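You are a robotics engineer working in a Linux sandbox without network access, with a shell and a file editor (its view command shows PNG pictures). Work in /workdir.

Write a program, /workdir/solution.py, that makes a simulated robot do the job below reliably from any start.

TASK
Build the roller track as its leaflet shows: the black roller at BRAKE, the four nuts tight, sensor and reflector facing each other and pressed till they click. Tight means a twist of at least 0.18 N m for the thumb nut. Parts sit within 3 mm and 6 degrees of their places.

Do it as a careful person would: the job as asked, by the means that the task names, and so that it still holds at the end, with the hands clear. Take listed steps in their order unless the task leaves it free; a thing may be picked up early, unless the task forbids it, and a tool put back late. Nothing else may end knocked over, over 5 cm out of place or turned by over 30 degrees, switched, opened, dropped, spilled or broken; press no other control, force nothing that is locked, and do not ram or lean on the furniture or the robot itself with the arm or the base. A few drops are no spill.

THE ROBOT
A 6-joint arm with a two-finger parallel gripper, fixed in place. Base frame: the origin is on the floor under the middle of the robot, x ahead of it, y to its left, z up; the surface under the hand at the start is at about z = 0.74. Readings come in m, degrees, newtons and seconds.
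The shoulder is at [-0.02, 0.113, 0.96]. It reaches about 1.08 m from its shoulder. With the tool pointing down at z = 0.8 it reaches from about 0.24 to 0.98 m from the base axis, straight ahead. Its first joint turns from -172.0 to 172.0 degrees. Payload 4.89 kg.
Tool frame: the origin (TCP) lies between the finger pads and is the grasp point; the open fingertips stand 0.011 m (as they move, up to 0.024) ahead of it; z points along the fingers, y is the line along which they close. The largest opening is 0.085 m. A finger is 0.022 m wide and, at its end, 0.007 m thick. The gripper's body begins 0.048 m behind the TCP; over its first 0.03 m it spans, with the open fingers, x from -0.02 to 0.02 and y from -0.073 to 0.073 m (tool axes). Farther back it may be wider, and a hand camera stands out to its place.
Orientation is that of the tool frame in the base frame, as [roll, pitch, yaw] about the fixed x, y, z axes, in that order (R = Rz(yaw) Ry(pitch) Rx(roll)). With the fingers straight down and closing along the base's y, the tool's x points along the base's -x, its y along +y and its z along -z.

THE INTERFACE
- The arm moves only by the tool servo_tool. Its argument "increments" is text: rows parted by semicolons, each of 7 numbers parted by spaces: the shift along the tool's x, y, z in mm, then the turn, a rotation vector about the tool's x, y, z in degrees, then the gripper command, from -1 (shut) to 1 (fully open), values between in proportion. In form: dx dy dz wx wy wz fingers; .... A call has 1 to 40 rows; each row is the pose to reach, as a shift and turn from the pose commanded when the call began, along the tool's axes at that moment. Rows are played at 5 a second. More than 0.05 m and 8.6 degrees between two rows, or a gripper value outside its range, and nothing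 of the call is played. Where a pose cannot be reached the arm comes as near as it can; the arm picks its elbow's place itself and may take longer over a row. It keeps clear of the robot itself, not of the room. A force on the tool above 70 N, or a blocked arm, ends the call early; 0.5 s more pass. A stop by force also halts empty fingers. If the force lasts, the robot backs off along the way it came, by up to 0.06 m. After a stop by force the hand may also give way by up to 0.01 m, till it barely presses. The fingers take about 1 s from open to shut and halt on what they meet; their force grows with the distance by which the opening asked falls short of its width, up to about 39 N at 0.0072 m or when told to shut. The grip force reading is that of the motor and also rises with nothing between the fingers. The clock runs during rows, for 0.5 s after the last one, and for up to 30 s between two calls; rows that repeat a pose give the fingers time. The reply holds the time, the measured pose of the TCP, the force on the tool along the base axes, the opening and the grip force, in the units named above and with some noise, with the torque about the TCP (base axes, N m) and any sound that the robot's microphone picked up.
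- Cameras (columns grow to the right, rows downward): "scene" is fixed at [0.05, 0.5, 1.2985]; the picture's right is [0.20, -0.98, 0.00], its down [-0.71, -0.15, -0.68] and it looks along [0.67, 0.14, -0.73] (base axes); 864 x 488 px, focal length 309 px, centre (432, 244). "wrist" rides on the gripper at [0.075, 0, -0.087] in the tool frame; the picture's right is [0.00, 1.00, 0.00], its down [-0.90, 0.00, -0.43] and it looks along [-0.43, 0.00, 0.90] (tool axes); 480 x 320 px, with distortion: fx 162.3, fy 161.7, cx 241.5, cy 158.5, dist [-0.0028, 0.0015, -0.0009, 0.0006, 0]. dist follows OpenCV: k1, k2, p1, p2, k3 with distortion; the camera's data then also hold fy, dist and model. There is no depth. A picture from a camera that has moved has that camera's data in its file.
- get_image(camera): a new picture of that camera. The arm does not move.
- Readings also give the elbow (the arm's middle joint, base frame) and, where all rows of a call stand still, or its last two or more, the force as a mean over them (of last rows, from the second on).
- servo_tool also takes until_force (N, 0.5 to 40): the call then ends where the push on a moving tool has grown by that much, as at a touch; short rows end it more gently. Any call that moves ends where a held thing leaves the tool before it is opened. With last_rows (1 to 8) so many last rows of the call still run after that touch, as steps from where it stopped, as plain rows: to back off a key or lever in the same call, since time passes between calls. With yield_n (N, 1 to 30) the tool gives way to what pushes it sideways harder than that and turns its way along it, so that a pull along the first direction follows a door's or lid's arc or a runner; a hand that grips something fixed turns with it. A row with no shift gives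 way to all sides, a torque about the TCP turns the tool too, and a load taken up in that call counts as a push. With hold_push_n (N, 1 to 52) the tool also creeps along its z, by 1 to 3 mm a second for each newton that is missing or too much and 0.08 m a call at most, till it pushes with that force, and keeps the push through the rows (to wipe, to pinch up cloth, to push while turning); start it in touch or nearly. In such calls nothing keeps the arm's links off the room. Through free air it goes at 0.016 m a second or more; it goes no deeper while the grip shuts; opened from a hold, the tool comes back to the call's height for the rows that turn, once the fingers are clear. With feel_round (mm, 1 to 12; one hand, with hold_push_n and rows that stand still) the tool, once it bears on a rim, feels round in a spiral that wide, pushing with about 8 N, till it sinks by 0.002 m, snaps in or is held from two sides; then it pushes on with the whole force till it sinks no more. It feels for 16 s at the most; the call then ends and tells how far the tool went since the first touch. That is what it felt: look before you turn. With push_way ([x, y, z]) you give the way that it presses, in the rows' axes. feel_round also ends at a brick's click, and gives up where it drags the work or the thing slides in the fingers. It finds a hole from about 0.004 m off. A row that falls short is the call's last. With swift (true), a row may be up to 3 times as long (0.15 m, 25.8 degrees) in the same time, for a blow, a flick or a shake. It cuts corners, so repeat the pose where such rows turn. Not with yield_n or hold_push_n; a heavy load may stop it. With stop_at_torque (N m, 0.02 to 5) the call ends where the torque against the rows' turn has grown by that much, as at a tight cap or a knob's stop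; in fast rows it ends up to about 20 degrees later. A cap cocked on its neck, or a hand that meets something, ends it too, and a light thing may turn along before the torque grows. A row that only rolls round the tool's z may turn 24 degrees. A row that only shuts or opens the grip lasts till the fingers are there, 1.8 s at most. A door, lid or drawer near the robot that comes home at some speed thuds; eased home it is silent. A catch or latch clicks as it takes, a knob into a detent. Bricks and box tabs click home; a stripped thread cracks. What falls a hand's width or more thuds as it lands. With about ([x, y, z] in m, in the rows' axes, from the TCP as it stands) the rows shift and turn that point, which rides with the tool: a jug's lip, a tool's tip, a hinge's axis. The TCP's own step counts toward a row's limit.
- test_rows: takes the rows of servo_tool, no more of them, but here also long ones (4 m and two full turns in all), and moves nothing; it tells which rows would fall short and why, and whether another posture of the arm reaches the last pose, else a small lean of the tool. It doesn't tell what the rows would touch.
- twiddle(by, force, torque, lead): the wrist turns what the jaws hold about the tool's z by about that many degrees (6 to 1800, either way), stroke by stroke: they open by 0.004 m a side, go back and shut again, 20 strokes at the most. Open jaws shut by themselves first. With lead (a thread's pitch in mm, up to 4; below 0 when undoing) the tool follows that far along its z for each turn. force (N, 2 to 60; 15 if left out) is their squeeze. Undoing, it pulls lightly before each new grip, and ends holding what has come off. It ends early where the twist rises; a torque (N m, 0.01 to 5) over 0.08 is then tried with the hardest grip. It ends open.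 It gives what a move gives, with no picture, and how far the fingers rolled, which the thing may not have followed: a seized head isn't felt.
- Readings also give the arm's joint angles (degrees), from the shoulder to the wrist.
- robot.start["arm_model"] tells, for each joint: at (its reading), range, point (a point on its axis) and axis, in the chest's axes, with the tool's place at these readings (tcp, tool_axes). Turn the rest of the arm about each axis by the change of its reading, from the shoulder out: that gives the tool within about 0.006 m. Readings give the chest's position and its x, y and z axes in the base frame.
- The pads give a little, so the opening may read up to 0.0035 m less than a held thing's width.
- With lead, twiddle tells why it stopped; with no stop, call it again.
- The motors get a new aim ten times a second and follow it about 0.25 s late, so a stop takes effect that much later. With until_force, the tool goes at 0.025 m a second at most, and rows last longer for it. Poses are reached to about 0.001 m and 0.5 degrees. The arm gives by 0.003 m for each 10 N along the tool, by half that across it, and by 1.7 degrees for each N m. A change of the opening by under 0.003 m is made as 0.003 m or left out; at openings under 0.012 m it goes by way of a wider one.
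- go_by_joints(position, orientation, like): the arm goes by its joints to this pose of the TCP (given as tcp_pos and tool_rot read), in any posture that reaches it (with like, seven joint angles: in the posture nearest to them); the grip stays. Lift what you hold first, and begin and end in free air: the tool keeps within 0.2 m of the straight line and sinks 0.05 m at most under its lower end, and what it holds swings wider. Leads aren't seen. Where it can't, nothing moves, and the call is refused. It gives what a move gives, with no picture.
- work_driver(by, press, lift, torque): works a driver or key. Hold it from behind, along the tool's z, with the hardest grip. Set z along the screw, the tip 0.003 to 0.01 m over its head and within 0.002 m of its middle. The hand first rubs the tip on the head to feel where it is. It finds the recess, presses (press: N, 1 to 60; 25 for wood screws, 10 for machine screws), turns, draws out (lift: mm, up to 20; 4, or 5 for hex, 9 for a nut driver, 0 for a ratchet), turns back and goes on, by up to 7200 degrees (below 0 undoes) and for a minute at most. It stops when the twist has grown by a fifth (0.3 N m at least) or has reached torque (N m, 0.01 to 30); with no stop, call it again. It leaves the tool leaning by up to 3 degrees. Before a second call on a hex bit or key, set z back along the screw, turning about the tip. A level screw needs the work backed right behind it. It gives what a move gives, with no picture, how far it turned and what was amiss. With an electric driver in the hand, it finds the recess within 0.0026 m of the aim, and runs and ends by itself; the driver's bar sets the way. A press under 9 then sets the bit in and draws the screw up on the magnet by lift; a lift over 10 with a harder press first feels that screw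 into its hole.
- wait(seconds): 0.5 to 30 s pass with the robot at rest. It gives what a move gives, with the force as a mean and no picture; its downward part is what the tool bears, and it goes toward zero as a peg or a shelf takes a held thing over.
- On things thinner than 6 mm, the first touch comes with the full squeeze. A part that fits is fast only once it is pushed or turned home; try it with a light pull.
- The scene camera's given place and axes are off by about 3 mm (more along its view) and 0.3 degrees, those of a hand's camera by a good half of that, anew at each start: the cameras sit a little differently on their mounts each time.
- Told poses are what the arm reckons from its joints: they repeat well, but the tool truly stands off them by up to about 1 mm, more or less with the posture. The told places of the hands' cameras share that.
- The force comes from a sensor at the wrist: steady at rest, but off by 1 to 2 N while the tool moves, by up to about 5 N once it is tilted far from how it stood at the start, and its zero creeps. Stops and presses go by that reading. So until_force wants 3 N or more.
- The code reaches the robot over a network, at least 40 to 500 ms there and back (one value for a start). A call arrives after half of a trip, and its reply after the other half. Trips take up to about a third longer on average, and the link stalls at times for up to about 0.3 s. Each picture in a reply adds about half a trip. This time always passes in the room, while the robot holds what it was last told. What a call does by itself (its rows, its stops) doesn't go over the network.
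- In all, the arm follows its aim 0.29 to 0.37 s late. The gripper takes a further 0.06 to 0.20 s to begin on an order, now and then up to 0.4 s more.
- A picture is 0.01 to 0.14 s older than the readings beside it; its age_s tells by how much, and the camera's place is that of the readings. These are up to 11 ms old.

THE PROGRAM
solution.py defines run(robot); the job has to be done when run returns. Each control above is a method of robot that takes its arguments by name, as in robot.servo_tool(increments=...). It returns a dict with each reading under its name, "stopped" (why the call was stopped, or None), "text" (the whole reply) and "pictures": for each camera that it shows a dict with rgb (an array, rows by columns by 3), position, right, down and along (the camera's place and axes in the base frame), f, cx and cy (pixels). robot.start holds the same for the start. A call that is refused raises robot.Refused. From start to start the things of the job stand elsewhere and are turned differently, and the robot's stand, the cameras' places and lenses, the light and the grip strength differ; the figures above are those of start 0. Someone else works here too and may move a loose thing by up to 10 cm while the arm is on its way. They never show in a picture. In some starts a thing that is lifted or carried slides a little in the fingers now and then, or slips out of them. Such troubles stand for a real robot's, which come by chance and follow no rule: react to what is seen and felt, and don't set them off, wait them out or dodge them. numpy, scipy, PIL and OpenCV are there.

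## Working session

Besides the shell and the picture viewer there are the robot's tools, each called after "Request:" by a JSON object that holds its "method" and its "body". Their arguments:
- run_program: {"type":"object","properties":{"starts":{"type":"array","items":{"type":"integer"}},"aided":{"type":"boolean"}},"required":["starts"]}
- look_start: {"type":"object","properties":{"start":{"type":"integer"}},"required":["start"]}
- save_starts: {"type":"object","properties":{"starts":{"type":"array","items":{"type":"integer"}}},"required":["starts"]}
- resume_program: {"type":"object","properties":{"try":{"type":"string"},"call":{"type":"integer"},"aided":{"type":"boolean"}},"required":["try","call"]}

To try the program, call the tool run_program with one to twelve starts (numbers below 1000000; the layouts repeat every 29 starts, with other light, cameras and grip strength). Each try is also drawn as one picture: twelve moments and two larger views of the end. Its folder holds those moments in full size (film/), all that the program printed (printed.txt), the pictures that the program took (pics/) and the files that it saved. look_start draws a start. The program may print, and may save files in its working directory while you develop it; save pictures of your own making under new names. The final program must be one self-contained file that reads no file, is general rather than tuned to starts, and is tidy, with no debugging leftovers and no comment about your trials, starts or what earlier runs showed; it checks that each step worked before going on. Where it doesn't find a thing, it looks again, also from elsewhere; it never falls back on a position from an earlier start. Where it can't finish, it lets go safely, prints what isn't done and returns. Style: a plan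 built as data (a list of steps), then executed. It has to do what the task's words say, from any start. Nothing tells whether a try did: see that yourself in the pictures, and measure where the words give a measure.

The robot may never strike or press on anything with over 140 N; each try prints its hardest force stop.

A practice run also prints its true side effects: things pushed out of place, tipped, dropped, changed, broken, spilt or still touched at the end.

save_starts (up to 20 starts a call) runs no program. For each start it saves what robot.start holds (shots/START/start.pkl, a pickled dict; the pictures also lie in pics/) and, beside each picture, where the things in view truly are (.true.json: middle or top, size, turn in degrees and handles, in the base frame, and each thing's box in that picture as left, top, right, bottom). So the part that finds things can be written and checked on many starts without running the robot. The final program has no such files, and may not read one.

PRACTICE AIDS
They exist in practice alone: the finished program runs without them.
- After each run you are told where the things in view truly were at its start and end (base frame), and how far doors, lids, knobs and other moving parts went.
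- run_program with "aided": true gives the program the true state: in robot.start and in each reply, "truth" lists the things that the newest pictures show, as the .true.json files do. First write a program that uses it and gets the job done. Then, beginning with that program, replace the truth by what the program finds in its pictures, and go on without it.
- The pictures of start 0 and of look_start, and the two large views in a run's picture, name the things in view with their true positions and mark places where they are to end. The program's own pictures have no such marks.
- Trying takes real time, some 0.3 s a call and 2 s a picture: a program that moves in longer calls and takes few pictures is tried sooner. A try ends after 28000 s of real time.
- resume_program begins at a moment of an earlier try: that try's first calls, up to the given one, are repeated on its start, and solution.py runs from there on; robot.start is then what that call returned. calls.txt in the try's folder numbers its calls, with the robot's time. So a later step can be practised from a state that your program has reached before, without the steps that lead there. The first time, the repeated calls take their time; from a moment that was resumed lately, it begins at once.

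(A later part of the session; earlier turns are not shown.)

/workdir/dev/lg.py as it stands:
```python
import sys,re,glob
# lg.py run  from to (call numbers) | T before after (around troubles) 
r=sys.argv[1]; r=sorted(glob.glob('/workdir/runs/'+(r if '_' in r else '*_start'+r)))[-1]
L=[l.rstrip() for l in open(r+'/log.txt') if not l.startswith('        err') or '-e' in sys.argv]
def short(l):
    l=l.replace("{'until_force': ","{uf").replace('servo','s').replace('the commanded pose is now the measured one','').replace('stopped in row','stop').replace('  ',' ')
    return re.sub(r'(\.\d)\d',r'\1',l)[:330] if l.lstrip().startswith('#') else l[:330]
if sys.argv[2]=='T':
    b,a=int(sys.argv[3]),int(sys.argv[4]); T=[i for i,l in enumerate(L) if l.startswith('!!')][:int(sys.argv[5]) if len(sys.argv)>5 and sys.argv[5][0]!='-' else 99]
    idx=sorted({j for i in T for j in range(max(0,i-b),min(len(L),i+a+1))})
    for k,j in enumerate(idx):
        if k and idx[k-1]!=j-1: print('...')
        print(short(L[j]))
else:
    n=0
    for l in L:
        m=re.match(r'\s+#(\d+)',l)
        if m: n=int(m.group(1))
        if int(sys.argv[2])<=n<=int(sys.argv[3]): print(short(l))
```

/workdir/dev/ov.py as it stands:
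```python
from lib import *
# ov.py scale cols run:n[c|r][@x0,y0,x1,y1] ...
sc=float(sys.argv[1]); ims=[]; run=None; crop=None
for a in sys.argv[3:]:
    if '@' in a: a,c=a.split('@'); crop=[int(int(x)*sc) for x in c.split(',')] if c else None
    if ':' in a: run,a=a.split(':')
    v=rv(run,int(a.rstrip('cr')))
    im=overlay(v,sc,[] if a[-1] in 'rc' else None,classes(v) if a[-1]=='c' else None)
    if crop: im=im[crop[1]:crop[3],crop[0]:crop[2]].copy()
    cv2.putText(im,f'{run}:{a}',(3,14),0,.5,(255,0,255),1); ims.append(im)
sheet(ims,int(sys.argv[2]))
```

```bash
cd /workdir && python3 dev/lg.py 010_start0 -e; tail -70 runs/010_start0/log.txt | cut -c1-220
```

```text
   #411 t1503 servo  10 p [229.78 -268.58 126.25] F [1.2 3.1 1.1] w 42.3 
        err [0.17 -0.93 -0.27 -0.10 0.00 0.00]
   #412 t1507 servo  19 p [210.28 -333.10 209.85] F [-0.2  0.6  0.2] w 85.1 
        err [0.03 -0.06 0.75 -0.00 -0.40 -0.14]
   #413 picture
  observe 0.1s 2 new: gone:
== mount reflector
 study 
   #414 t1512 servo  15 p [73.73 -247.36 83.25] F [-0.1  0.2 -0.3] w 70.3 
        err [0.30 -0.51 -0.01 0.05 0.20 0.16]
   #415 picture
  observe 0.0s 2 new: gone:
  attitudes [(151, [0, 1, 0]), (81, [0, -1, 0]), (63, [0, -1, 0]), (54, [-1, 0, 0])]
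   #416 t1519 servo  32 p [131.05 -228.95 83.75] F [0.5 1.2 1. ] w 70.3 
        err [-0.17 -0.21 -0.38 -0.08 0.10 0.06]
   #417 picture
  observe 0.1s 2 new: gone:
  attitudes [(223, [0, 1, 0]), (73, [0, -1, 0]), (54, [-1, 0, 0]), (50, [1, 0, 0])]
 route 0.0s reflector [ 102. -240.    8.] None
 free_spot
   #418 t1525 servo  22 p [0.63 -217.48 270.65] F [0.6 0.3 0. ] w 70.3 
        err [-0.16 -0.42 0.09 -0.04 0.20 -0.24]
   #419 picture
  observe 0.1s 2 new: reflector[  93 -232   10]0.79(0.48, 0.94, 1.0) gone: reflector[ 102 -240    8]0.73(0.45, 1.0, 1.0)
 route 0.9s reflector [ 102. -240.    8.] [(46, 55, 0.0), (45, 13, 0.0), (0, 12, 0.0), (0, -7, 0.0)]
 take   
   #420 t1532 servo  22 p [181.22 -256.08 75.75] F [0.9 3.  1.4] w 36.4 
        err [0.54 0.20 0.44 -0.16 0.18 -0.10]
   #421 picture
  observe 0.1s 2 new: reflector[ 107 -241   21]0.61(0.63, 0.6, 1.0) gone: reflector[  93 -232   10]0.79(0.48, 0.94, 1.0)
!! TROUBLE the reflector isn't where it was
 recover
   #422 t1533 servo  1 p [181.15 -256.15 75.85] F [0.6 3.  1.2] w 42.3 
   #423 t1536 servo  10 p [229.98 -268.08 124.75] F [1.5 2.6 0.8] w 42.3 
        err [-0.11 -0.13 -0.13 0.00 0.00 0.00]
   #424 t1540 servo  19 p [210.62 -331.75 211.15] F [-0.   0.8  0.3] w 85.1 
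        err [-0.82 0.04 -0.55 -0.10 0.10 0.05]
   #425 picture
  observe 0.1s 3 new: thumb nut[ -34 -344    7]0.55(0.58, 0.54, 1.0) gone:
== mount reflector
 study 
   #426 t1545 servo  15 p [80.75 -248.93 95.05] F [ 0.2  0.2 -0.1] w 70.3 
        err [0.38 -1.18 1.23 0.04 -0.20 -0.19]
   #427 picture
  observe 0.1s 3 new: reflector[ 102 -239    8]0.83(0.64, 0.93, 1.0) gone: reflector[ 107 -241   21]0.61(0.63, 0.6, 1.0)
 study 
   #428 t1552 servo  32 p [130.61 -226.98 84.05] F [0.6 1.3 0.9] w 70.3 
        err [0.04 -0.43 -0.77 0.03 -0.10 0.08]
   #429 picture
  observe 0.1s 3 new: gone:
  attitudes [(145, [0, 1, 0]), (68, [0, -1, 0]), (65, [0, -1, 0]), (55, [1, 0, 0])]
   #430 t1560 servo  32 p [74.66 -247.85 82.85] F [-0.2  0.1  0.3] w 70.3 
        err [0.26 -0.17 0.42 -0.07 -0.00 0.08]
   #431 picture
  observe 0.0s 3 new: gone:
  attitudes [(219, [0, 1, 0]), (80, [0, -1, 0]), (48, [0, -1, 0]), (43, [1, 0, 0])]
 route 0.0s reflector [ 102. -240.    8.] None
 free_spot
   #432 t1564 servo  17 p [-0.08 -217.91 270.75] F [0.4 0.1 0.4] w 70.3 
        err [0.28 0.28 0.10 0.26 -0.10 0.15]
   #433 picture
  observe 0.1s 2 new: reflector[ 100 -239   10]0.83(0.49, 1.0, 1.0) gone: thumb nut[ -34 -344    7]0.55(0.58, 0.54, 1.0) reflector[ 102 -240    8]0.92(0.64, 0.93, 1.0)
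 route 1.3s reflector [ 102. -240.    8.] [(45, 56, 0.0), (45, 13, 0.0), (0, 12, 0.0), (0, -7, 0.0)]
 take   
   #434 t1571 servo  22 p [180.46 -257.57 74.85] F [1.2 3.1 1.2] w 36.4 
        err [-0.08 -0.24 1.39 0.36 0.22 -0.01]
   #435 picture
  observe 0.0s 2 new: gone:
!! TROUBLE the reflector isn't where it was
END 1571.3 435 40.498772954Traceback (most recent call last):
  File "/workdir/dev/lg.py", line 19, in <module>
    if int(sys.argv[2])<=n<=int(sys.argv[3]): print(short(l))
       ~~~^^^^^^^^^^^^^
ValueError: invalid literal for int() with base 10: '-e'
```

```bash
cd /workdir/dev && rm -f c.png && python3 ov.py 1.6 2 010_start0:417 419 419c 421 && python3 lg.py 010_start2 T 6 3 12 | cut -c1-200 | tail -120
```

```text
  #164 t306 s {uf6} 10 p [18.3 246.3 38.6] F [-0.1 -0.5 -0.5] w 25.9
  #165 t308 s {uf6} 7 p [18.3 246.3 26.6] F [ 0.7 -0.6 -0.7] w 25.9
  #166 t310 s 1 p [18.3 246.3 26.6] F [ 0.1 -0.4 -0.3] w 16.0
  #167 t312 s 8 p [18.1 246.2 76.9] F [ 0.4 -0.3 -1.4] w 16.0
  #168 picture
 held 0.47 0.3 [15.93 0.84 3.15 -0.01 6.38 0.45]
!! TROUBLE the guide rail sits badly in the fingers
 recover
  #169 t315 s 8 p [18.1 246.4 126.9] F [ 0.8 -0.4 -1.9] w 16.0
  #170 t316 s 3 p [17.8 245.9 61.5] F [ 0.3 -0.4 -0.6] w 16.0
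...
  #404 picture
 held 0.97 0.92 [-0.39 0.04 0.45 0.00 -0.68 -0.01]
  #405 t1523 s 4 p [15.7 225.8 65.5] F [ 2. -1.4 1.1] w 22.0
  #406 t1527 s {uf4} 22 p [16.1 226.2 53.2] F [ 2.1 -1.7 1.9] w 22.0 stop 16: touch
  #407 t1528 s 1 p [16.0 226.3 53.2] F [ 2.4 -1.3 1.7] w 35.6
  #408 t1531 s 9 p [50.7 259.3 103.8] F [ 2.8 -1.6 1.3] w 35.6
!! TROUBLE the reflector can't be got at
 recover
  #409 t1532 s 1 p [50.6 259.4 104.0] F [ 2.7 -1.3 1.1] w 41.6
  #410 t1535 s 10 p [85.4 291.7 154.8] F [ 2.5 -1.2 0.9] w 41.6
...
  #426 t1579 s 1 p [18.2 226.8 53.0] F [ 3.2 -1.4 1.4] w 22.0
  #427 t1581 s 8 p [32.3 239.9 93.5] F [ 2.1 -1.5 0.8] w 22.0
  #428 picture
 held 0.96 0.92 [0.50 1.04 1.05 -0.00 -1.36 0.05]
 put_down
  #429 t1583 s 27 p [40.7 240.2 163.4] F [ 1.9 -1.7 1. ] w 0.0 heard: thud|stop 6: the held thing left the tool; 
!! TROUBLE stop 6: the held thing left the tool; 
 recover
  #430 t1584 s 1 p [40.7 240.2 163.4] F [ 1.9 -1.5 1. ] w 5.9
  #431 t1587 s 10 p [70.5 275.2 216.7] F [ 1.7 -1.4 1.3] w 5.9
...
  #445 t1620 s 1 p [62.6 269.4 26.2] F [ 3.3 -1.3 1.6] w 22.0
  #446 t1622 s 8 p [73.7 287.0 67.4] F [ 2.7 -1.3 1.3] w 22.0
  #447 picture
 held 0.77 0.51 [-4.99 0.85 -2.26 0.00 -12.78 0.04]
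 put_down
  #448 t1624 s 29 p [64.7 277.6 164.0] F [ 3. -1.3 0.9] w 0.0 heard: thud|stop 6: the held thing left the tool; 
!! TROUBLE stop 6: the held thing left the tool; 
 recover
  #449 t1625 s 1 p [64.5 277.4 164.0] F [ 3.3 -0.4 0.6] w 5.9
  #450 t1628 s 10 p [89.2 317.5 216.0] F [ 2.2 -1.3 1.2] w 5.9
...
  #552 picture
 held 1.0 0.91 [-0.26 0.06 0.36 0.00 -0.26 -0.04]
  #553 t1880 s 4 p [-3.6 244.2 61.5] F [ 2.3 -1.3 1.3] w 20.3
  #554 t1884 s {uf4} 22 p [-4.5 244.2 49.8] F [ 2.5 -1.3 2.2] w 20.3 stop 16: touch
  #555 t1885 s 1 p [-4.5 244.2 49.8] F [ 2.6 -1.3 1.7] w 34.4
  #556 t1887 s 9 p [30.9 278.5 99.0] F [ 2.3 -1.1 0.8] w 34.4
!! TROUBLE the reflector can't be got at
 recover
  #557 t1888 s 1 p [30.8 278.4 99.0] F [ 2.1 -1.6 0.7] w 40.3
  #558 t1891 s 10 p [67.2 312.8 148.6] F [ 2.2 -2.2 0.6] w 40.3
...
  #662 picture
 held 0.88 0.95 [-0.16 0.21 0.25 0.00 0.33 -0.05]
  #663 t2149 s 4 p [83.6 211.7 40.6] F [-0.6 -0.7 -1.8] w 20.3
  #664 t2153 s {uf4} 22 p [84.0 211.9 27.8] F [-0.4 -0.6 -1. ] w 20.3 stop 17: touch
  #665 t2154 s 1 p [84.0 211.9 27.8] F [-0.6 -0.3 -1.3] w 34.4
  #666 t2156 s 9 p [47.6 177.1 75.9] F [ 0.2 -0.2 -2.1] w 34.4
!! TROUBLE the reflector can't be got at
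END 2156.4 666 86.435026775
```

View /workdir/dev/c.png

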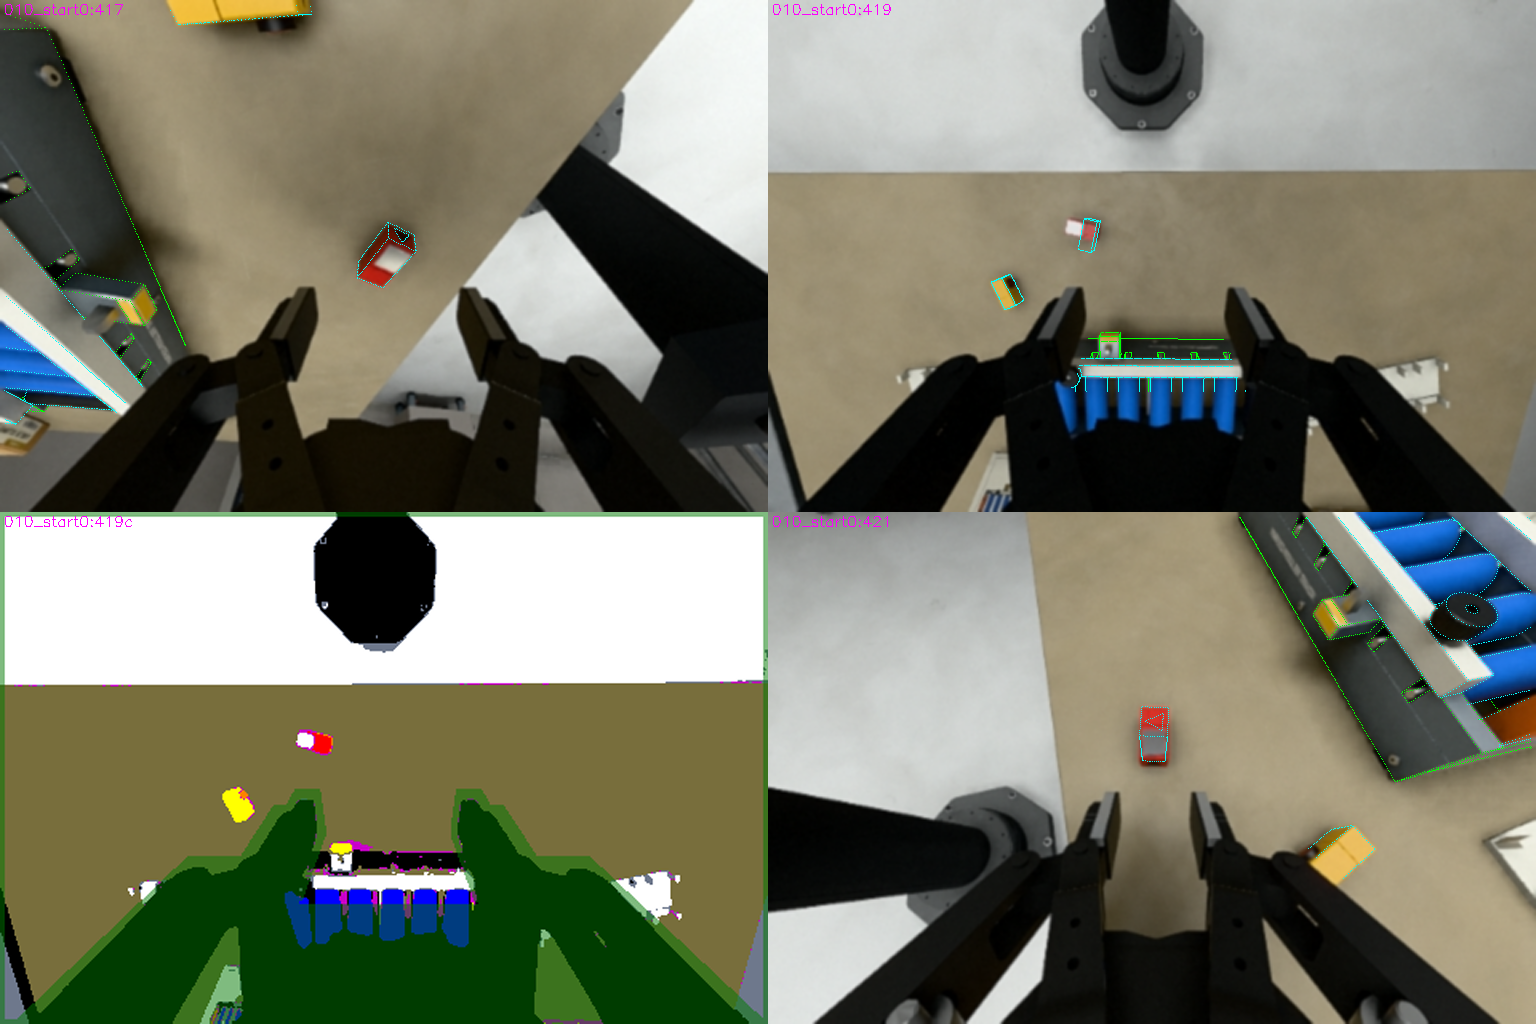

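```bash
cd /workdir/dev && python3 lg.py 010_start2 330 480 | grep -v "^ *#" | cut -c1-210 | head -90; cat ../runs/010_start2/printed.txt | tail -30 | cut -c1-200
```

```text
 observe 0.1s 2 new: gone:
 attitudes [(81, [0, 0, -1]), (80, [0, 0, -1]), (61, [0, 0, 1]), (13, [0, 0, -1])]
 route 0.0s reflector [ -3. -224.  21.] None
 free_spot
 observe 0.1s 2 new: gone:
 route 4.5s reflector [ -3. -224.  21.] [(43, 29, 0.0), (45, 23, 0.0), (45, 49, 0.0), (45, 6, 0.0), (0, 11, 0.0), (0, -11, 0.0)]
 take
 observe 0.1s 2 new: gone:
 held 0.96 0.92 [-1.25 0.65 0.38 0.01 -3.00 -0.09]
 put_down
 held 0.96 0.96 [0.16 0.06 0.13 0.01 -0.19 -0.14]
 study
 observe 0.1s 2 new: gone:
 attitudes [(102, [0, -1, 0]), (76, [0, -1, 0]), (49, [0, 1, 0]), (47, [-1, 0, 0])]
 observe 0.1s 2 new: gone:
 attitudes [(100, [0, -1, 0]), (53, [0, -1, 0]), (40, [1, 0, 0]), (35, [-1, 0, 0])]
 route 0.0s reflector [-139. -239.  11.] None
 free_spot
 observe 0.1s 2 new: gone:
 route 1.5s reflector [-139. -239.  11.] [(46, 22, 0.0), (45, 30, 0.0), (0, 28, 0.0), (0, -11, 0.0)]
 take
 observe 0.1s 2 new: gone:
 held 0.95 0.96 [-0.05 1.10 -0.09 -0.00 -1.00 0.06]
 put_down
 held 0.95 0.92 [-0.49 0.05 0.63 0.00 -0.38 0.00]
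 study
 observe 0.1s 2 new: gone:
 attitudes [(99, [0, 0, 1]), (96, [0, 0, -1]), (90, [0, 0, -1]), (67, [0, 0, 1])]
 observe 0.1s 2 new: gone:
 attitudes [(88, [0, 0, -1]), (86, [0, 0, 1]), (84, [0, 0, -1]), (40, [0, 0, 1])]
 observe 0.1s 2 new: gone:
 attitudes [(83, [0, 0, -1]), (78, [0, 0, -1]), (74, [0, 0, 1]), (14, [0, 0, 1])]
 route 0.0s reflector [ -1. -222.  21.] None
 free_spot
 observe 0.1s 2 new: gone:
 route 4.9s reflector [ -1. -222.  21.] [(45, 29, 0.0), (45, 75, 0.0), (45, -52, 0.0), (45, 12, 0.0), (0, 11, 0.0), (0, -11, 0.0)]
 take
 observe 0.0s 2 new: gone:
 held 0.93 0.92 [-1.21 0.72 0.20 0.01 -2.69 -0.06]
 put_down
 held 0.99 0.98 [0.09 0.08 0.24 0.00 0.67 -0.08]
 study
 observe 0.1s 2 new: gone:
 attitudes [(108, [0, -1, 0]), (79, [0, -1, 0]), (71, [1, 0, 0]), (65, [-1, 0, 0])]
 observe 0.1s 2 new: gone:
 attitudes [(86, [0, -1, 0]), (62, [0, -1, 0]), (35, [1, 0, 0]), (26, [1, 0, 0])]
 route 0.0s reflector [-141. -241.  11.] None
 free_spot
 observe 0.1s 2 new: gone:
 route 1.5s reflector [-141. -241.  11.] [(45, 74, 0.0), (45, 30, 0.0), (0, 28, 0.0), (0, -11, 0.0)]
 take
 observe 0.1s 2 new: gone:
 held 0.95 0.97 [-0.50 1.15 0.25 -0.00 -0.98 0.09]
 put_down
 held 0.97 0.92 [-0.39 0.04 0.45 0.00 -0.68 -0.01]
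!! TROUBLE the reflector can't be got at
 recover
 observe 0.1s 2 new: gone:
== mount reflector
 study
 observe 0.1s 2 new: gone:
 attitudes [(96, [0, 0, -1]), (94, [0, 0, -1]), (92, [0, 0, 1]), (67, [0, 0, 1])]
 observe 0.1s 2 new: gone:
 attitudes [(92, [0, 0, -1]), (84, [0, 0, 1]), (82, [0, 0, -1]), (38, [0, 0, 1])]
 observe 0.1s 2 new: gone:
 attitudes [(89, [0, 0, -1]), (85, [0, 0, -1]), (73, [0, 0, 1]), (17, [0, 0, -1])]
 route 0.0s reflector [ -2. -221.  21.] None
 free_spot
 observe 0.1s 2 new: gone:
 route 5.3s reflector [ -2. -221.  21.] [(45, 31, 0.0), (45, 75, 0.0), (45, -52, 0.0), (45, 12, 0.0), (0, 11, 0.0), (0, -11, 0.0)]
 take
 observe 0.0s 2 new: gone:
 held 0.96 0.92 [0.50 1.04 1.05 -0.00 -1.36 0.05]
 put_down
!! TROUBLE stop 6: the held thing left the tool; 
 recover
 observe 0.2s 2 new: reflector[ -37 -253  8]0.87(0.6, 1.0, 1.0) gone:
== mount reflector
 study
 observe 0.0s 2 new: gone:
 attitudes [(137, [0, 1, 0]), (77, [0, -1, 0]), (61, [-1, 0, 0]), (54, [0, -1, 0])]
 observe 0.1s 2 new: gone:
 attitudes [(211, [0, 1, 0]), (62, [0, -1, 0]), (61, [0, -1, 0]), (42, [-1, 0, 0])]
 route 0.0s reflector [ -39. -252.  8.] None
 free_spot
 observe 0.1s 2 new: gone:
 route 1.6s reflector [ -39. -252.  8.] [(45, 24, 0.0), (45, 34, 0.0), (0, 56, 0.0), (0, -11, 0.0)]
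 take
 observe 0.1s 2 new: gone:
 held 0.77 0.51 [-4.99 0.85 -2.26 0.00 -12.78 0.04]
guide rail 2: the guide rail sits badly in the fingers
reflector: the reflector can't be got at
reflector: stopped in row 6: the held thing left the tool; the commanded pose is now the m
reflector: stopped in row 6: the held thing left the tool; the commanded pose is now the m
reflector: the reflector can't be got at
reflector: the reflector can't be got at
Not done: reflector, sensor, clear the hand
```

```bash
cd /workdir/dev && python3 lg.py 010_start2 300 425 | grep -B2 attitudes | grep picture | tr '\n' ' '; python3 lg.py 010_start2 300 352 | tail -32 | cut -c1-170
```

```text
  #306 picture   #308 picture   #326 picture   #328 picture   #330 picture   #348 picture   #350 picture   #368 picture   #370 picture   #372 picture   #390 picture   #392 picture   #414 picture   #416 picture   #418 picture  observe 0.1s 2 new: gone:
  #335 t1354 s 4 p [40.2 251.3 85.5] F [ 2.4 -1.1 1.5] w 35.6
  #336 t1357 s {uf6} 10 p [24.1 234.9 61.7] F [ 2.7 -0.8 1.3] w 35.6
  #337 t1359 s {uf6} 8 p [18.1 229.2 52.4] F [ 2.5 -1.2 1.4] w 35.6
  #338 t1360 s 1 p [18.2 229.1 52.8] F [ 3.1 -1.6 1.8] w 22.0
  #339 t1363 s 8 p [33.2 243.6 94.4] F [ 2.4 -1.6 1.2] w 22.0
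  #340 picture
 held 0.96 0.92 [-1.25 0.65 0.38 0.01 -3.00 -0.09]
 put_down
  #341 t1369 s 25 p [120.9 208.1 50.7] F [-0.2 -0.1 -1.3] w 22.0
  #342 picture
 held 0.96 0.96 [0.16 0.06 0.13 0.01 -0.19 -0.14]
  #343 t1370 s 4 p [120.9 208.4 39.4] F [-0.4 -0.6 -2. ] w 22.0
  #344 t1374 s {uf4} 23 p [120.1 207.9 29.6] F [-0.2 -0.4 -0.7] w 22.0 stop 13: touch
  #345 t1375 s 1 p [120.0 207.8 29.6] F [-0.3 -0.4 -1.2] w 36.0
  #346 t1377 s 9 p [82.7 171.6 75.4] F [-0. -0.7 -1.9] w 36.0
 study
  #347 t1382 s 19 p [148.5 257.7 84.1] F [ 0.9 -0.4 0.7] w 70.0
  #348 picture
 observe 0.1s 2 new: gone:
 attitudes [(102, [0, -1, 0]), (76, [0, -1, 0]), (49, [0, 1, 0]), (47, [-1, 0, 0])]
  #349 t1386 s 17 p [171.3 231.2 83.9] F [ 1. -0.7 0.5] w 70.0
  #350 picture
 observe 0.1s 2 new: gone:
 attitudes [(100, [0, -1, 0]), (53, [0, -1, 0]), (40, [1, 0, 0]), (35, [-1, 0, 0])]
 route 0.0s reflector [-139. -239.  11.] None
 free_spot
  #351 t1391 s 18 p [1.6 211.8 270.1] F [ 0.1 -0.1 -1.7] w 70.0
  #352 picture
 observe 0.1s 2 new: gone:
 route 1.5s reflector [-139. -239.  11.] [(46, 22, 0.0), (45, 30, 0.0), (0, 28, 0.0), (0, -11, 0.0)]
 take
```

```bash
cd /workdir/dev && rm -f c.png && python3 ov.py 3.2 3 010_start2:326r@160,90,320,230 328r 330r 326c 328c 330c
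```

```text
(no output)
```

View /workdir/dev/c.png

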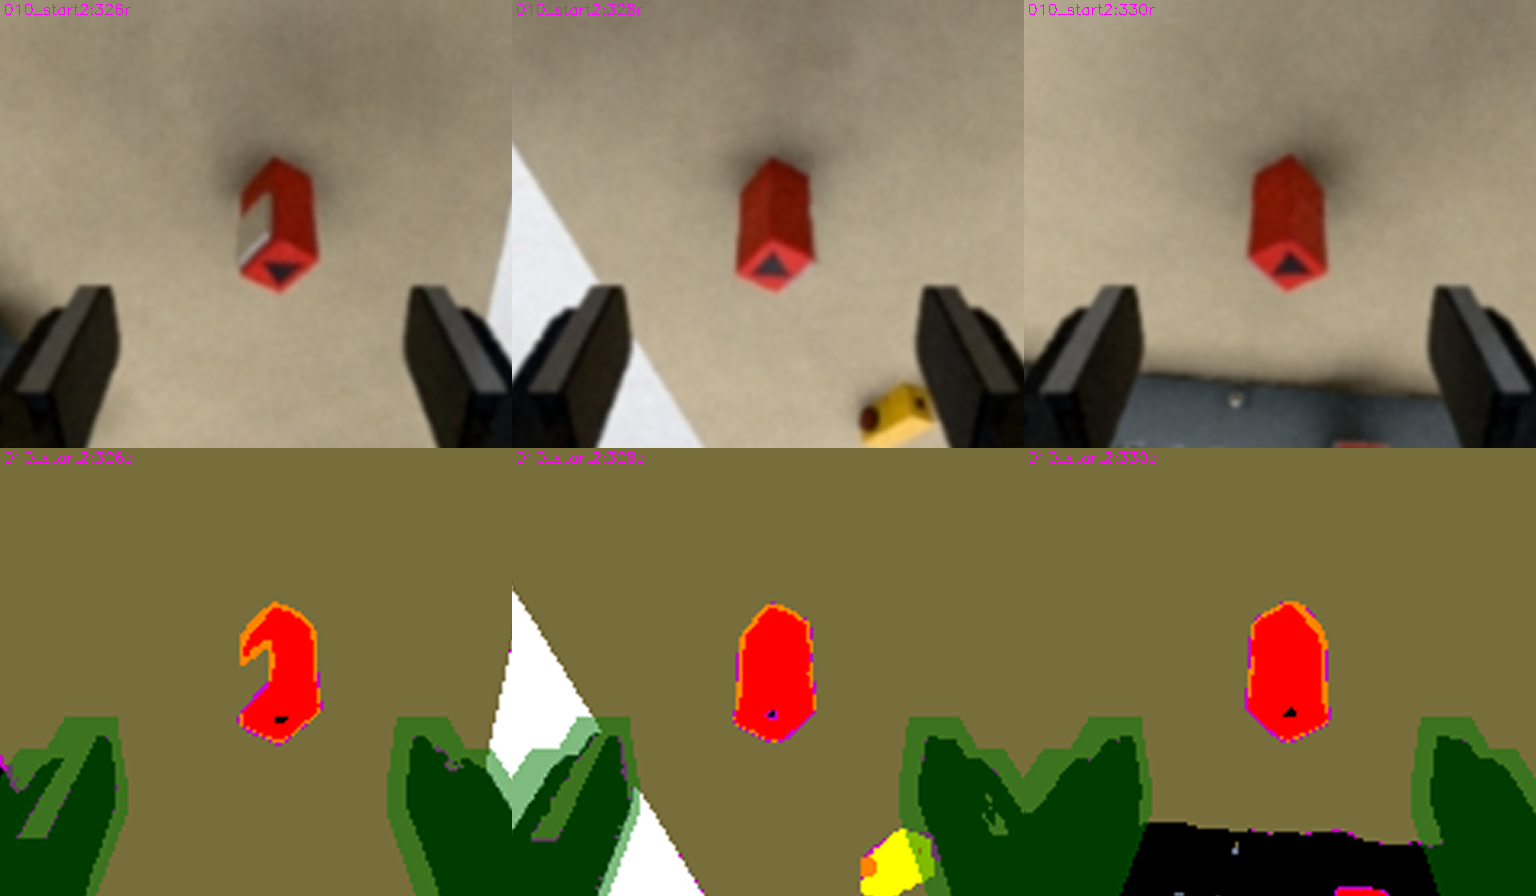

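```bash
cd /workdir/dev && for r in 009_start0 009_start3 010_start0 010_start2; do echo $r $(python3 lg.py $r 0 999 | grep -B2 attitudes | grep picture | sed 's/picture//; s/#//' | tr -d '\n'); done; rm -f c.png; python3 ov.py 4 4 010_start2:306r@190,110,290,210 308r 348r 350r 010_start0:415r 417r 009_start0:260r 262r 286r 288r
```

```text
009_start0 262 264 266 268 288
009_start3
010_start0 295 297 315 317 319 337 339 357 359 361 379 381 391 393 403 405 415 417 429 431
010_start2 306 308 326 328 330 348 350 368 370 372 390 392 414 416 418 435 437 454 456 474 476 478 496 498 516 518 520 538 540 562 564 566 584 586 604 606 608 626 628 646 648 650
```

View /workdir/dev/c.png

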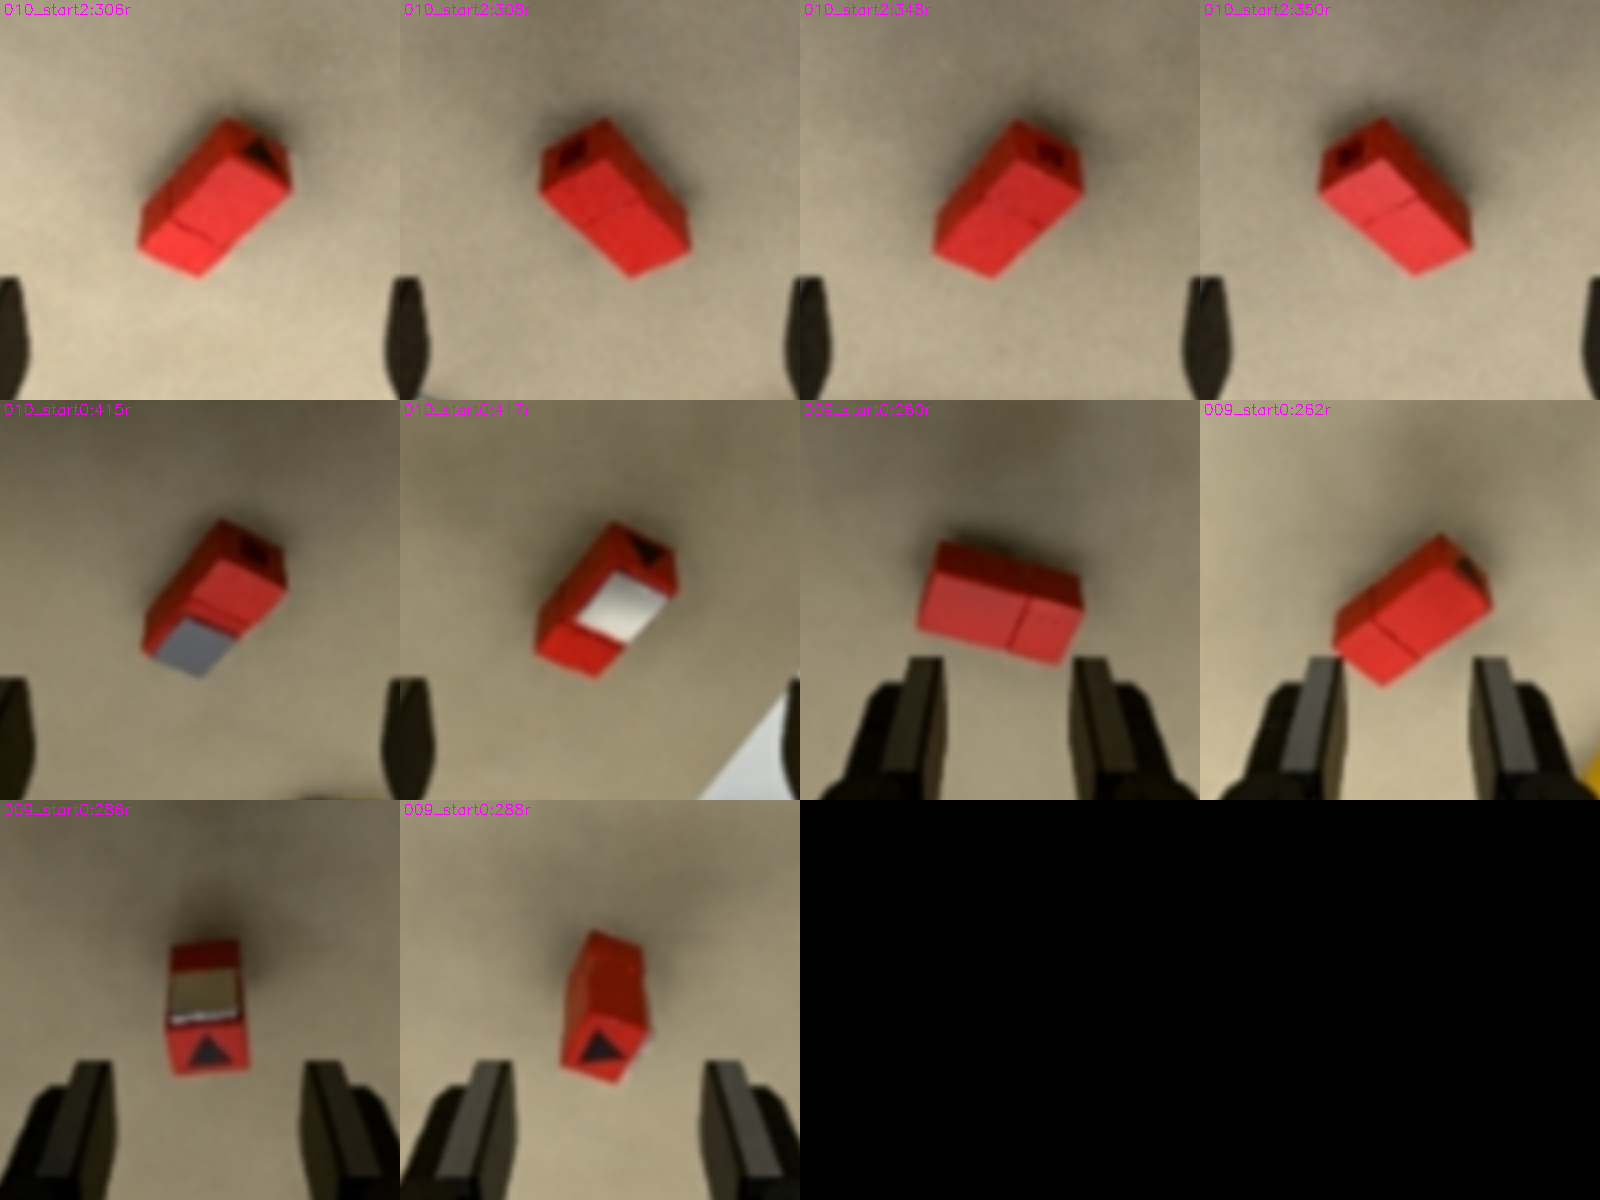

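```bash
cd /workdir/dev && python3 lg.py 010_start2 0 305 | grep -E "^ *frame|^==" | awk '/^==/{printf "\n%s:", $0; next}{printf " %s", $0}' | cut -c1-200; echo; python3 lg.py 010_start0 290 380 | grep -E "route|TROUB|held|attit|thud" | cut -c1-150
```

```text
== mount black roller at BRAKE:  frame 0.87 [657.87 540.66 134.85]  frame 0.83 [657.63 540.72 134.85]
== mount blue roller 1:  frame 0.85 [658.04 540.22 134.72]  frame 0.85 [657.59 540.43 134.85]
== mount blue roller 2:  frame 0.83 [657.74 540.37 134.86]  frame 0.85 [658.04 540.32 134.85]
== mount blue roller 3:  frame 0.8 [657.99 540.42 134.85]  frame 0.84 [657.85 540.22 134.86]
== mount blue roller 4:  frame 0.84 [657.70 540.31 134.85]  frame 0.79 [657.96 540.30 134.81]
== mount blue roller 5:  frame 0.8 [657.76 540.50 134.84]  frame 0.8 [657.98 540.57 134.83]
== mount blue roller 6:  frame 0.77 [657.97 540.32 134.81]  frame 0.77 [657.94 540.49 134.85]  frame 0.89 [657.90 540.48 134.86]
== mount guide rail 1:  frame 0.83 [658.08 540.31 134.85]  frame 0.85 [657.78 539.99 134.77]
== mount guide rail 2:
== mount guide rail 2:  frame 0.81 [657.63 539.49 134.74]  frame 0.85 [657.78 540.14 134.62]
== mount thumb nut 1:  frame 0.78 [657.92 540.61 134.62]  frame 0.88 [658.24 539.80 134.67]
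== mount thumb nut 2:  frame 0.83 [657.34 540.33 134.65]  frame 0.92 [657.58 540.00 134.71]
== mount thumb nut 3:  frame 0.81 [657.36 539.97 134.67]  frame 0.45 [657.36 539.97 134.67]
== mount thumb nut 4:  frame 0.79 [652.61 536.78 136.39]  frame 0.87 [652.68 536.69 136.52]  frame 0.93 [652.68 536.62 136.57]
== mount end stop:  frame 0.87 [652.24 536.31 136.48]  frame 0.85 [652.36 536.22 136.58]  frame 0.9 [652.49 536.19 136.49]
== mount reflector:

 attitudes [(102, [0, -1, 0]), (82, [1, 0, 0]), (78, [0, -1, 0]), (62, [-1, 0, 0])]
 attitudes [(113, [0, -1, 0]), (78, [1, 0, 0]), (73, [0, -1, 0]), (67, [-1, 0, 0])]
 route 0.0s reflector [ 330. -166.  11.] None
 route 1.5s reflector [ 330. -166.  11.] [(45, -28, 0.0), (45, 22, 0.0), (0, 39, 0.0), (0, -7, 0.0)]
 held 0.99 0.83 [0.41 -0.39 -0.41 -0.00 -1.08 -0.01]
 held 0.84 0.59 [-0.52 -0.07 0.34 -0.00 0.17 0.00]
 attitudes [(98, [0, 0, -1]), (90, [0, 0, 1]), (90, [0, 0, -1]), (64, [0, 0, 1])]
 attitudes [(93, [0, 0, -1]), (91, [0, 0, -1]), (74, [0, 0, 1]), (54, [0, 0, 1])]
 attitudes [(102, [0, 0, -1]), (78, [0, 0, -1]), (76, [0, 0, 1]), (24, [0, 0, 1])]
 route 0.0s reflector [ -0. -220.  21.] None
 route 5.2s reflector [ -0. -220.  21.] [(45, 47, 0.0), (45, -70, 0.0), (45, 56, 0.0), (45, 27, 0.0), (0, 24, 0.0), (0, -7, 0.0)]
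 held 0.96 0.48 [-2.06 -0.61 0.51 0.00 -3.55 -0.07]
 held 0.89 0.53 [0.22 -0.16 0.26 0.00 -3.06 0.01]
 attitudes [(141, [0, 1, 0]), (74, [0, -1, 0]), (64, [0, -1, 0]), (62, [-1, 0, 0])]
 attitudes [(208, [0, 1, 0]), (70, [0, -1, 0]), (69, [0, -1, 0]), (49, [1, 0, 0])]
 route 0.0s reflector [-142. -242.  8.] None
 route 1.7s reflector [-142. -242.  8.] [(45, -70, 0.0), (45, 10, 0.0), (0, 9, 0.0), (0, -7, 0.0)]
 held 0.93 0.52 [-0.52 0.00 0.08 -0.00 -0.39 0.00]
 held 1.0 0.48 [-0.31 -0.31 0.39 -0.00 0.06 0.01]
 attitudes [(96, [0, 0, -1]), (91, [0, 0, 1]), (85, [0, 0, -1]), (61, [0, 0, 1])]
 attitudes [(94, [0, 0, -1]), (92, [0, 0, -1]), (76, [0, 0, 1]), (67, [0, 0, 1])]
 attitudes [(100, [0, 0, -1]), (82, [0, 0, -1]), (77, [0, 0, 1]), (48, [0, 0, 1])]
 route 0.0s reflector [ -0. -222.  21.] None
 route 5.1s reflector [ -0. -222.  21.] [(45, 10, 0.0), (45, 57, 0.0), (45, -64, 0.0), (45, 33, 0.0), (0, 28, 0.0), (0, -7, 0.0)]
 held 0.98 0.49 [-1.70 -0.50 0.57 0.00 -0.41 -0.06]
 held 0.79 0.55 [0.12 -0.02 -0.45 -0.00 1.30 0.00]
 attitudes [(148, [0, 1, 0]), (79, [0, -1, 0]), (57, [0, -1, 0]), (49, [1, 0, 0])]
```

```bash
cd /workdir/dev && python3 lg.py 010_start2 200 245 | cut -c1-330
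```

```text
  #200 t381 s 1 p [247.1 213.0 26.9] F [ 0.6 0.1 -0.4] w 25.2
  #201 t383 s 8 p [245.6 214.4 76.9] F [ 0.6 -0.6 -1.4] w 25.2
  #202 picture
 held 0.72 0.92 [1.02 0.69 0.36 0.00 0.00 -0.00]
 insert thumb nut 1
  #203 t388 s 21 p [-122.7 -61.4 132.3] F [ 0.6 -0.5 -0.1] w 25.2
  #204 picture
 held 0.88 0.97 [-0.11 0.32 0.23 0.00 0.00 -0.00]
 frame 0.78 [657.92 540.61 134.62]
  #205 t390 s 4 p [-124.4 -59.6 124.4] F [ 0.6 -0.3 -0.6] w 25.2
  #206 t391 s 3 p [-124.2 -60.1 120.7] F [ 0.4 -0.3 -0.6] w 25.2
  #207 t392 s 2 p [-124.3 -60.2 118.8] F [0.4 0. 0.1] w 25.2
  #208 t395 s {uf6} 13 p [-125.0 -60.3 108.7] F [ 0.3 -0.7 0. ] w 25.2 stop 10: touch
  #209 t400 s {'hold_push_n': 8, 'feel_round': 3} 5 p [-124.9 -60.2 108.5] F [ 0.2 -2.1 0.3] w 25.2 the tool went since the first touch: [-0.001, -0.001, -0.001]|stop 5: it sank and bears again, or is held from two sides; 
  #210 t431 twidd {'by': 420, 'force': 15, 'torque': 0.2, 'lead': 1} 1 p [-124.6 -60.9 107.5] F [ 0.1 -0.4 -0.8] w 38.0 fingers rolled: 420.0|strokes: 4
  #211 t432 s {uf6} 4 p [-124.3 -60.9 102.6] F [ 0.6 -0.1 -0.5] w 38.0
  #212 t499 twidd {'by': 1800, 'force': 15, 'torque': 0.2, 'lead': 1} 1 p [-125.2 -60.1 100.5] F [ 0.1 -0.1 -0.5] w 38.0 fingers rolled: 960.0|strokes: 6
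  #213 t574 twidd {'by': 1800, 'force': 15, 'torque': 0.2, 'lead': 1} 1 p [-124.6 -59.8 100.6] F [ 0.2 -0.2 -0.3] w 37.6 fingers rolled: 622.0|strokes: 8
  #214 t590 twidd {'by': 1800, 'force': 15, 'torque': 0.2, 'lead': 1} 1 p [-124.4 -59.7 100.6] F [ 0.4 -0.8 -0.9] w 38.3 fingers rolled: 61.0|strokes: 3|stopped: the twist at the wrist rose to the torque asked for
  #215 t592 s 1 p [-124.4 -59.7 100.6] F [ 0.4 -0.4 -0.7] w 44.5
  #216 t594 s 9 p [-124.1 -59.2 170.7] F [ 0.1 -0.1 -1.1] w 44.5
 check thumb nut 1
  #217 picture
 frame 0.88 [658.24 539.80 134.67]
 checked 0.96 0.84 [0.30 -0.42 -0.21]
== mount thumb nut 2
 route 0.4s thumb nut [-257. -293.  7.] [(0, 23, 0.0), (0, 23, 0.0)]
 take
  #218 t602 s 30 p [254.8 292.9 97.3] F [ 0.2 -0.6 0.2] w 36.4
  #219 picture
 observe 0.0s 6 new: gone:
  #220 t604 s 4 p [254.3 293.5 71.7] F [ 0.3 -0.8 -0.3] w 36.4
  #221 t606 s {uf6} 10 p [254.7 292.8 39.2] F [-0.1 -0.2 -0.1] w 36.4
  #222 t609 s {uf6} 8 p [254.1 293.8 27.4] F [ 0.4 -0.1 0.1] w 36.4
  #223 t610 s 1 p [254.1 293.8 27.4] F [ 0.6 -0.7 -0.1] w 25.9
  #224 t612 s 8 p [254.5 292.4 76.9] F [ 0.1 -0.5 -1.4] w 25.9
  #225 picture
 held 0.85 0.91 [-0.15 0.75 0.33 0.00 0.00 -0.00]
 insert thumb nut 2
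  #226 t617 s 18 p [-123.6 60.5 130.2] F [ 0.1 -0.1 -0.4] w 25.9
  #227 picture
 held 0.85 0.94 [-0.02 0.40 0.21 0.00 0.00 -0.00]
 frame 0.83 [657.34 540.33 134.65]
  #228 t618 s 3 p [-123.4 60.4 124.2] F [ 0.4 -0.1 -0.6] w 25.9
  #229 t620 s 3 p [-123.5 60.6 121.2] F [ 0.4 -0.5 -0.4] w 25.9
  #230 t621 s 2 p [-123.5 61.3 118.8] F [ 0.1 -0.3 -0.7] w 25.9
  #231 t623 s {uf6} 13 p [-124.2 60.8 109.3] F [-0.3 -0.9 -0.1] w 25.9 stop 9: touch
  #232 t629 s {'hold_push_n': 8, 'feel_round': 3} 5 p [-124.3 60.8 109.2] F [-0.1 0.8 1.4] w 25.9 the tool went since the first touch: [0.0, -0.001, -0.001]|stop 5: it sank and bears again, or is held from two sides; 
  #233 t660 twidd {'by': 420, 'force': 15, 'torque': 0.2, 'lead': 1} 1 p [-124.6 60.6 107.8] F [ 0.1 -0.1 -0.8] w 38.3 fingers rolled: 420.0|strokes: 4
  #234 t662 s {uf6} 4 p [-124.7 60.6 102.9] F [ 0.1 -0.1 0. ] w 38.3
  #235 t728 twidd {'by': 1800, 'force': 15, 'torque': 0.2, 'lead': 1} 1 p [-124.4 60.4 101.7] F [ 0. -0.4 -0.3] w 38.3 fingers rolled: 970.0|strokes: 6
  #236 t800 twidd {'by': 1800, 'force': 15, 'torque': 0.2, 'lead': 1} 1 p [-124.3 60.7 100.9] F [-0.4 -0.4 -0.7] w 38.9 fingers rolled: 795.0|strokes: 7|stopped: the twist at the wrist rose to the torque asked for
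  #237 t801 s 1 p [-124.3 60.7 100.9] F [ 0. -0.8 -0.9] w 44.8
  #238 t804 s 9 p [-123.8 61.3 171.0] F [ 0.1 -0.1 -1.6] w 44.8
 check thumb nut 2
  #239 picture
 frame 0.92 [657.58 540.00 134.71]
 checked 0.98 0.86 [0.04 -0.08 -0.11]
== mount thumb nut 3
 route 0.4s thumb nut [ 312. -259.  7.] [(0, 16, 0.0), (0, 26, 0.0)]
 take
  #240 t808 s 14 p [-313.5 257.8 97.4] F [ 0.2 -0.4 0. ] w 36.0
  #241 picture
 observe 0.1s 5 new: gone:
  #242 t810 s 4 p [-313.8 256.5 72.0] F [-0.5 -0.1 0. ] w 36.0
  #243 t813 s {uf6} 10 p [-314.0 256.2 38.6] F [-0.2 0.1 -0.1] w 36.0
  #244 t815 s {uf6} 7 p [-314.5 256.7 27.1] F [-0.4 -0.6 -0.1] w 36.0
  #245 t816 s 1 p [-314.5 256.7 27.1] F [-0.6 -0.4 0. ] w 25.2
```

```bash
cd /workdir/dev && python3 lg.py 010_start2 246 265 | cut -c1-330; tail -25 ../runs/010_start2/calls.txt | head -3; ls ../runs/010_start2/film; grep -n "twiddle" ../runs/010_start2/calls.txt | head -3
```

```text
  #246 t819 s 8 p [-313.7 256.3 77.0] F [ 0.4 -0.1 -1.3] w 25.2
  #247 picture
 held 0.76 0.92 [-0.95 0.77 0.22 0.00 0.00 -0.00]
 insert thumb nut 3
  #248 t824 s 21 p [107.4 -57.9 131.6] F [-0.1 -0.3 0.1] w 25.2
  #249 picture
 held 0.8 0.97 [-0.12 0.35 0.20 0.00 0.00 -0.00]
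 frame 0.81 [657.36 539.97 134.67]
  #250 t826 s 4 p [106.1 -58.2 124.4] F [ 0. -0.4 -0.1] w 25.2
  #251 t827 s 3 p [106.7 -58.3 120.9] F [-0.1 0.1 0.1] w 25.2
  #252 t828 s 2 p [106.5 -58.1 118.5] F [-0.2 -0.2 -0.1] w 25.2
  #253 t830 s {uf6} 13 p [106.3 -58.6 108.8] F [-0.3 -0.9 0.2] w 25.2 stop 9: touch
  #254 t848 s {'hold_push_n': 8, 'feel_round': 3} 5 p [109.3 -49.9 107.5] F [ 3.8 -15.5  8.1] w 25.2 the tool went since the first touch: [-0.082, -0.041, -0.013]
  #255 t880 twidd {'by': 420, 'force': 15, 'torque': 0.2, 'lead': 1} 1 p [108.8 -50.6 106.6] F [ 0.1 -0.4 -0.1] w 38.0 fingers rolled: 420.0|strokes: 4
  #256 t882 s {uf6} 3 p [108.8 -50.4 103.0] F [-0.1 -0.6 -0.6] w 38.0
  #257 t948 twidd {'by': 1800, 'force': 15, 'torque': 0.2, 'lead': 1} 1 p [109.0 -50.9 101.5] F [-0.3 -0.3 -1.1] w 38.0 fingers rolled: 960.0|strokes: 6
  #258 t1021 twidd {'by': 1800, 'force': 15, 'torque': 0.2, 'lead': 1} 1 p [108.9 -50.6 101.3] F [-0.3 -0.7 -0.4] w 38.0 fingers rolled: 790.0|strokes: 7|stopped: the twist at the wrist rose to the torque asked for
  #259 t1022 s 1 p [108.9 -50.6 101.3] F [-0.6 -0.8 -0.7] w 43.9
  #260 t1025 s 9 p [109.6 -49.9 171.6] F [ 0. -0.3 -0.9] w 43.9
 check thumb nut 3
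  #261 picture
 frame 0.45 [657.36 539.97 134.67]
 checked 0.2 0.5 [-0.56 -0.52 0.05]
== mount thumb nut 4
 route 0.4s thumb nut [463. -88.  7.] [(0, 25, 0.0), (0, 25, 0.0)]
 take
  #262 t1032 s 25 p [-463.8 86.3 97.3] F [-0.1 -0.5 -0.1] w 36.0
  #263 picture
 observe 0.1s 4 new: gone:
  #264 t1034 s 4 p [-465.2 84.4 72.6] F [-0.1 -0.6 0.1] w 36.0
  #265 t1037 s {uf6} 10 p [-464.5 83.7 39.3] F [ 0. -0.8 -0.1] w 36.0
642 2095.3 s servo_tool
643 2096.4 s servo_tool
644 2099.0 s servo_tool
00_0s.png
01_48s.png
02_109s.png
03_158s.png
04_223s.png
05_312s.png
06_606s.png
07_1021s.png
08_1301s.png
09_1522s.png
10_1878s.png
11_2156s.png
210:210 430.9 s twiddle
212:212 499.1 s twiddle
213:213 574.3 s twiddle
```

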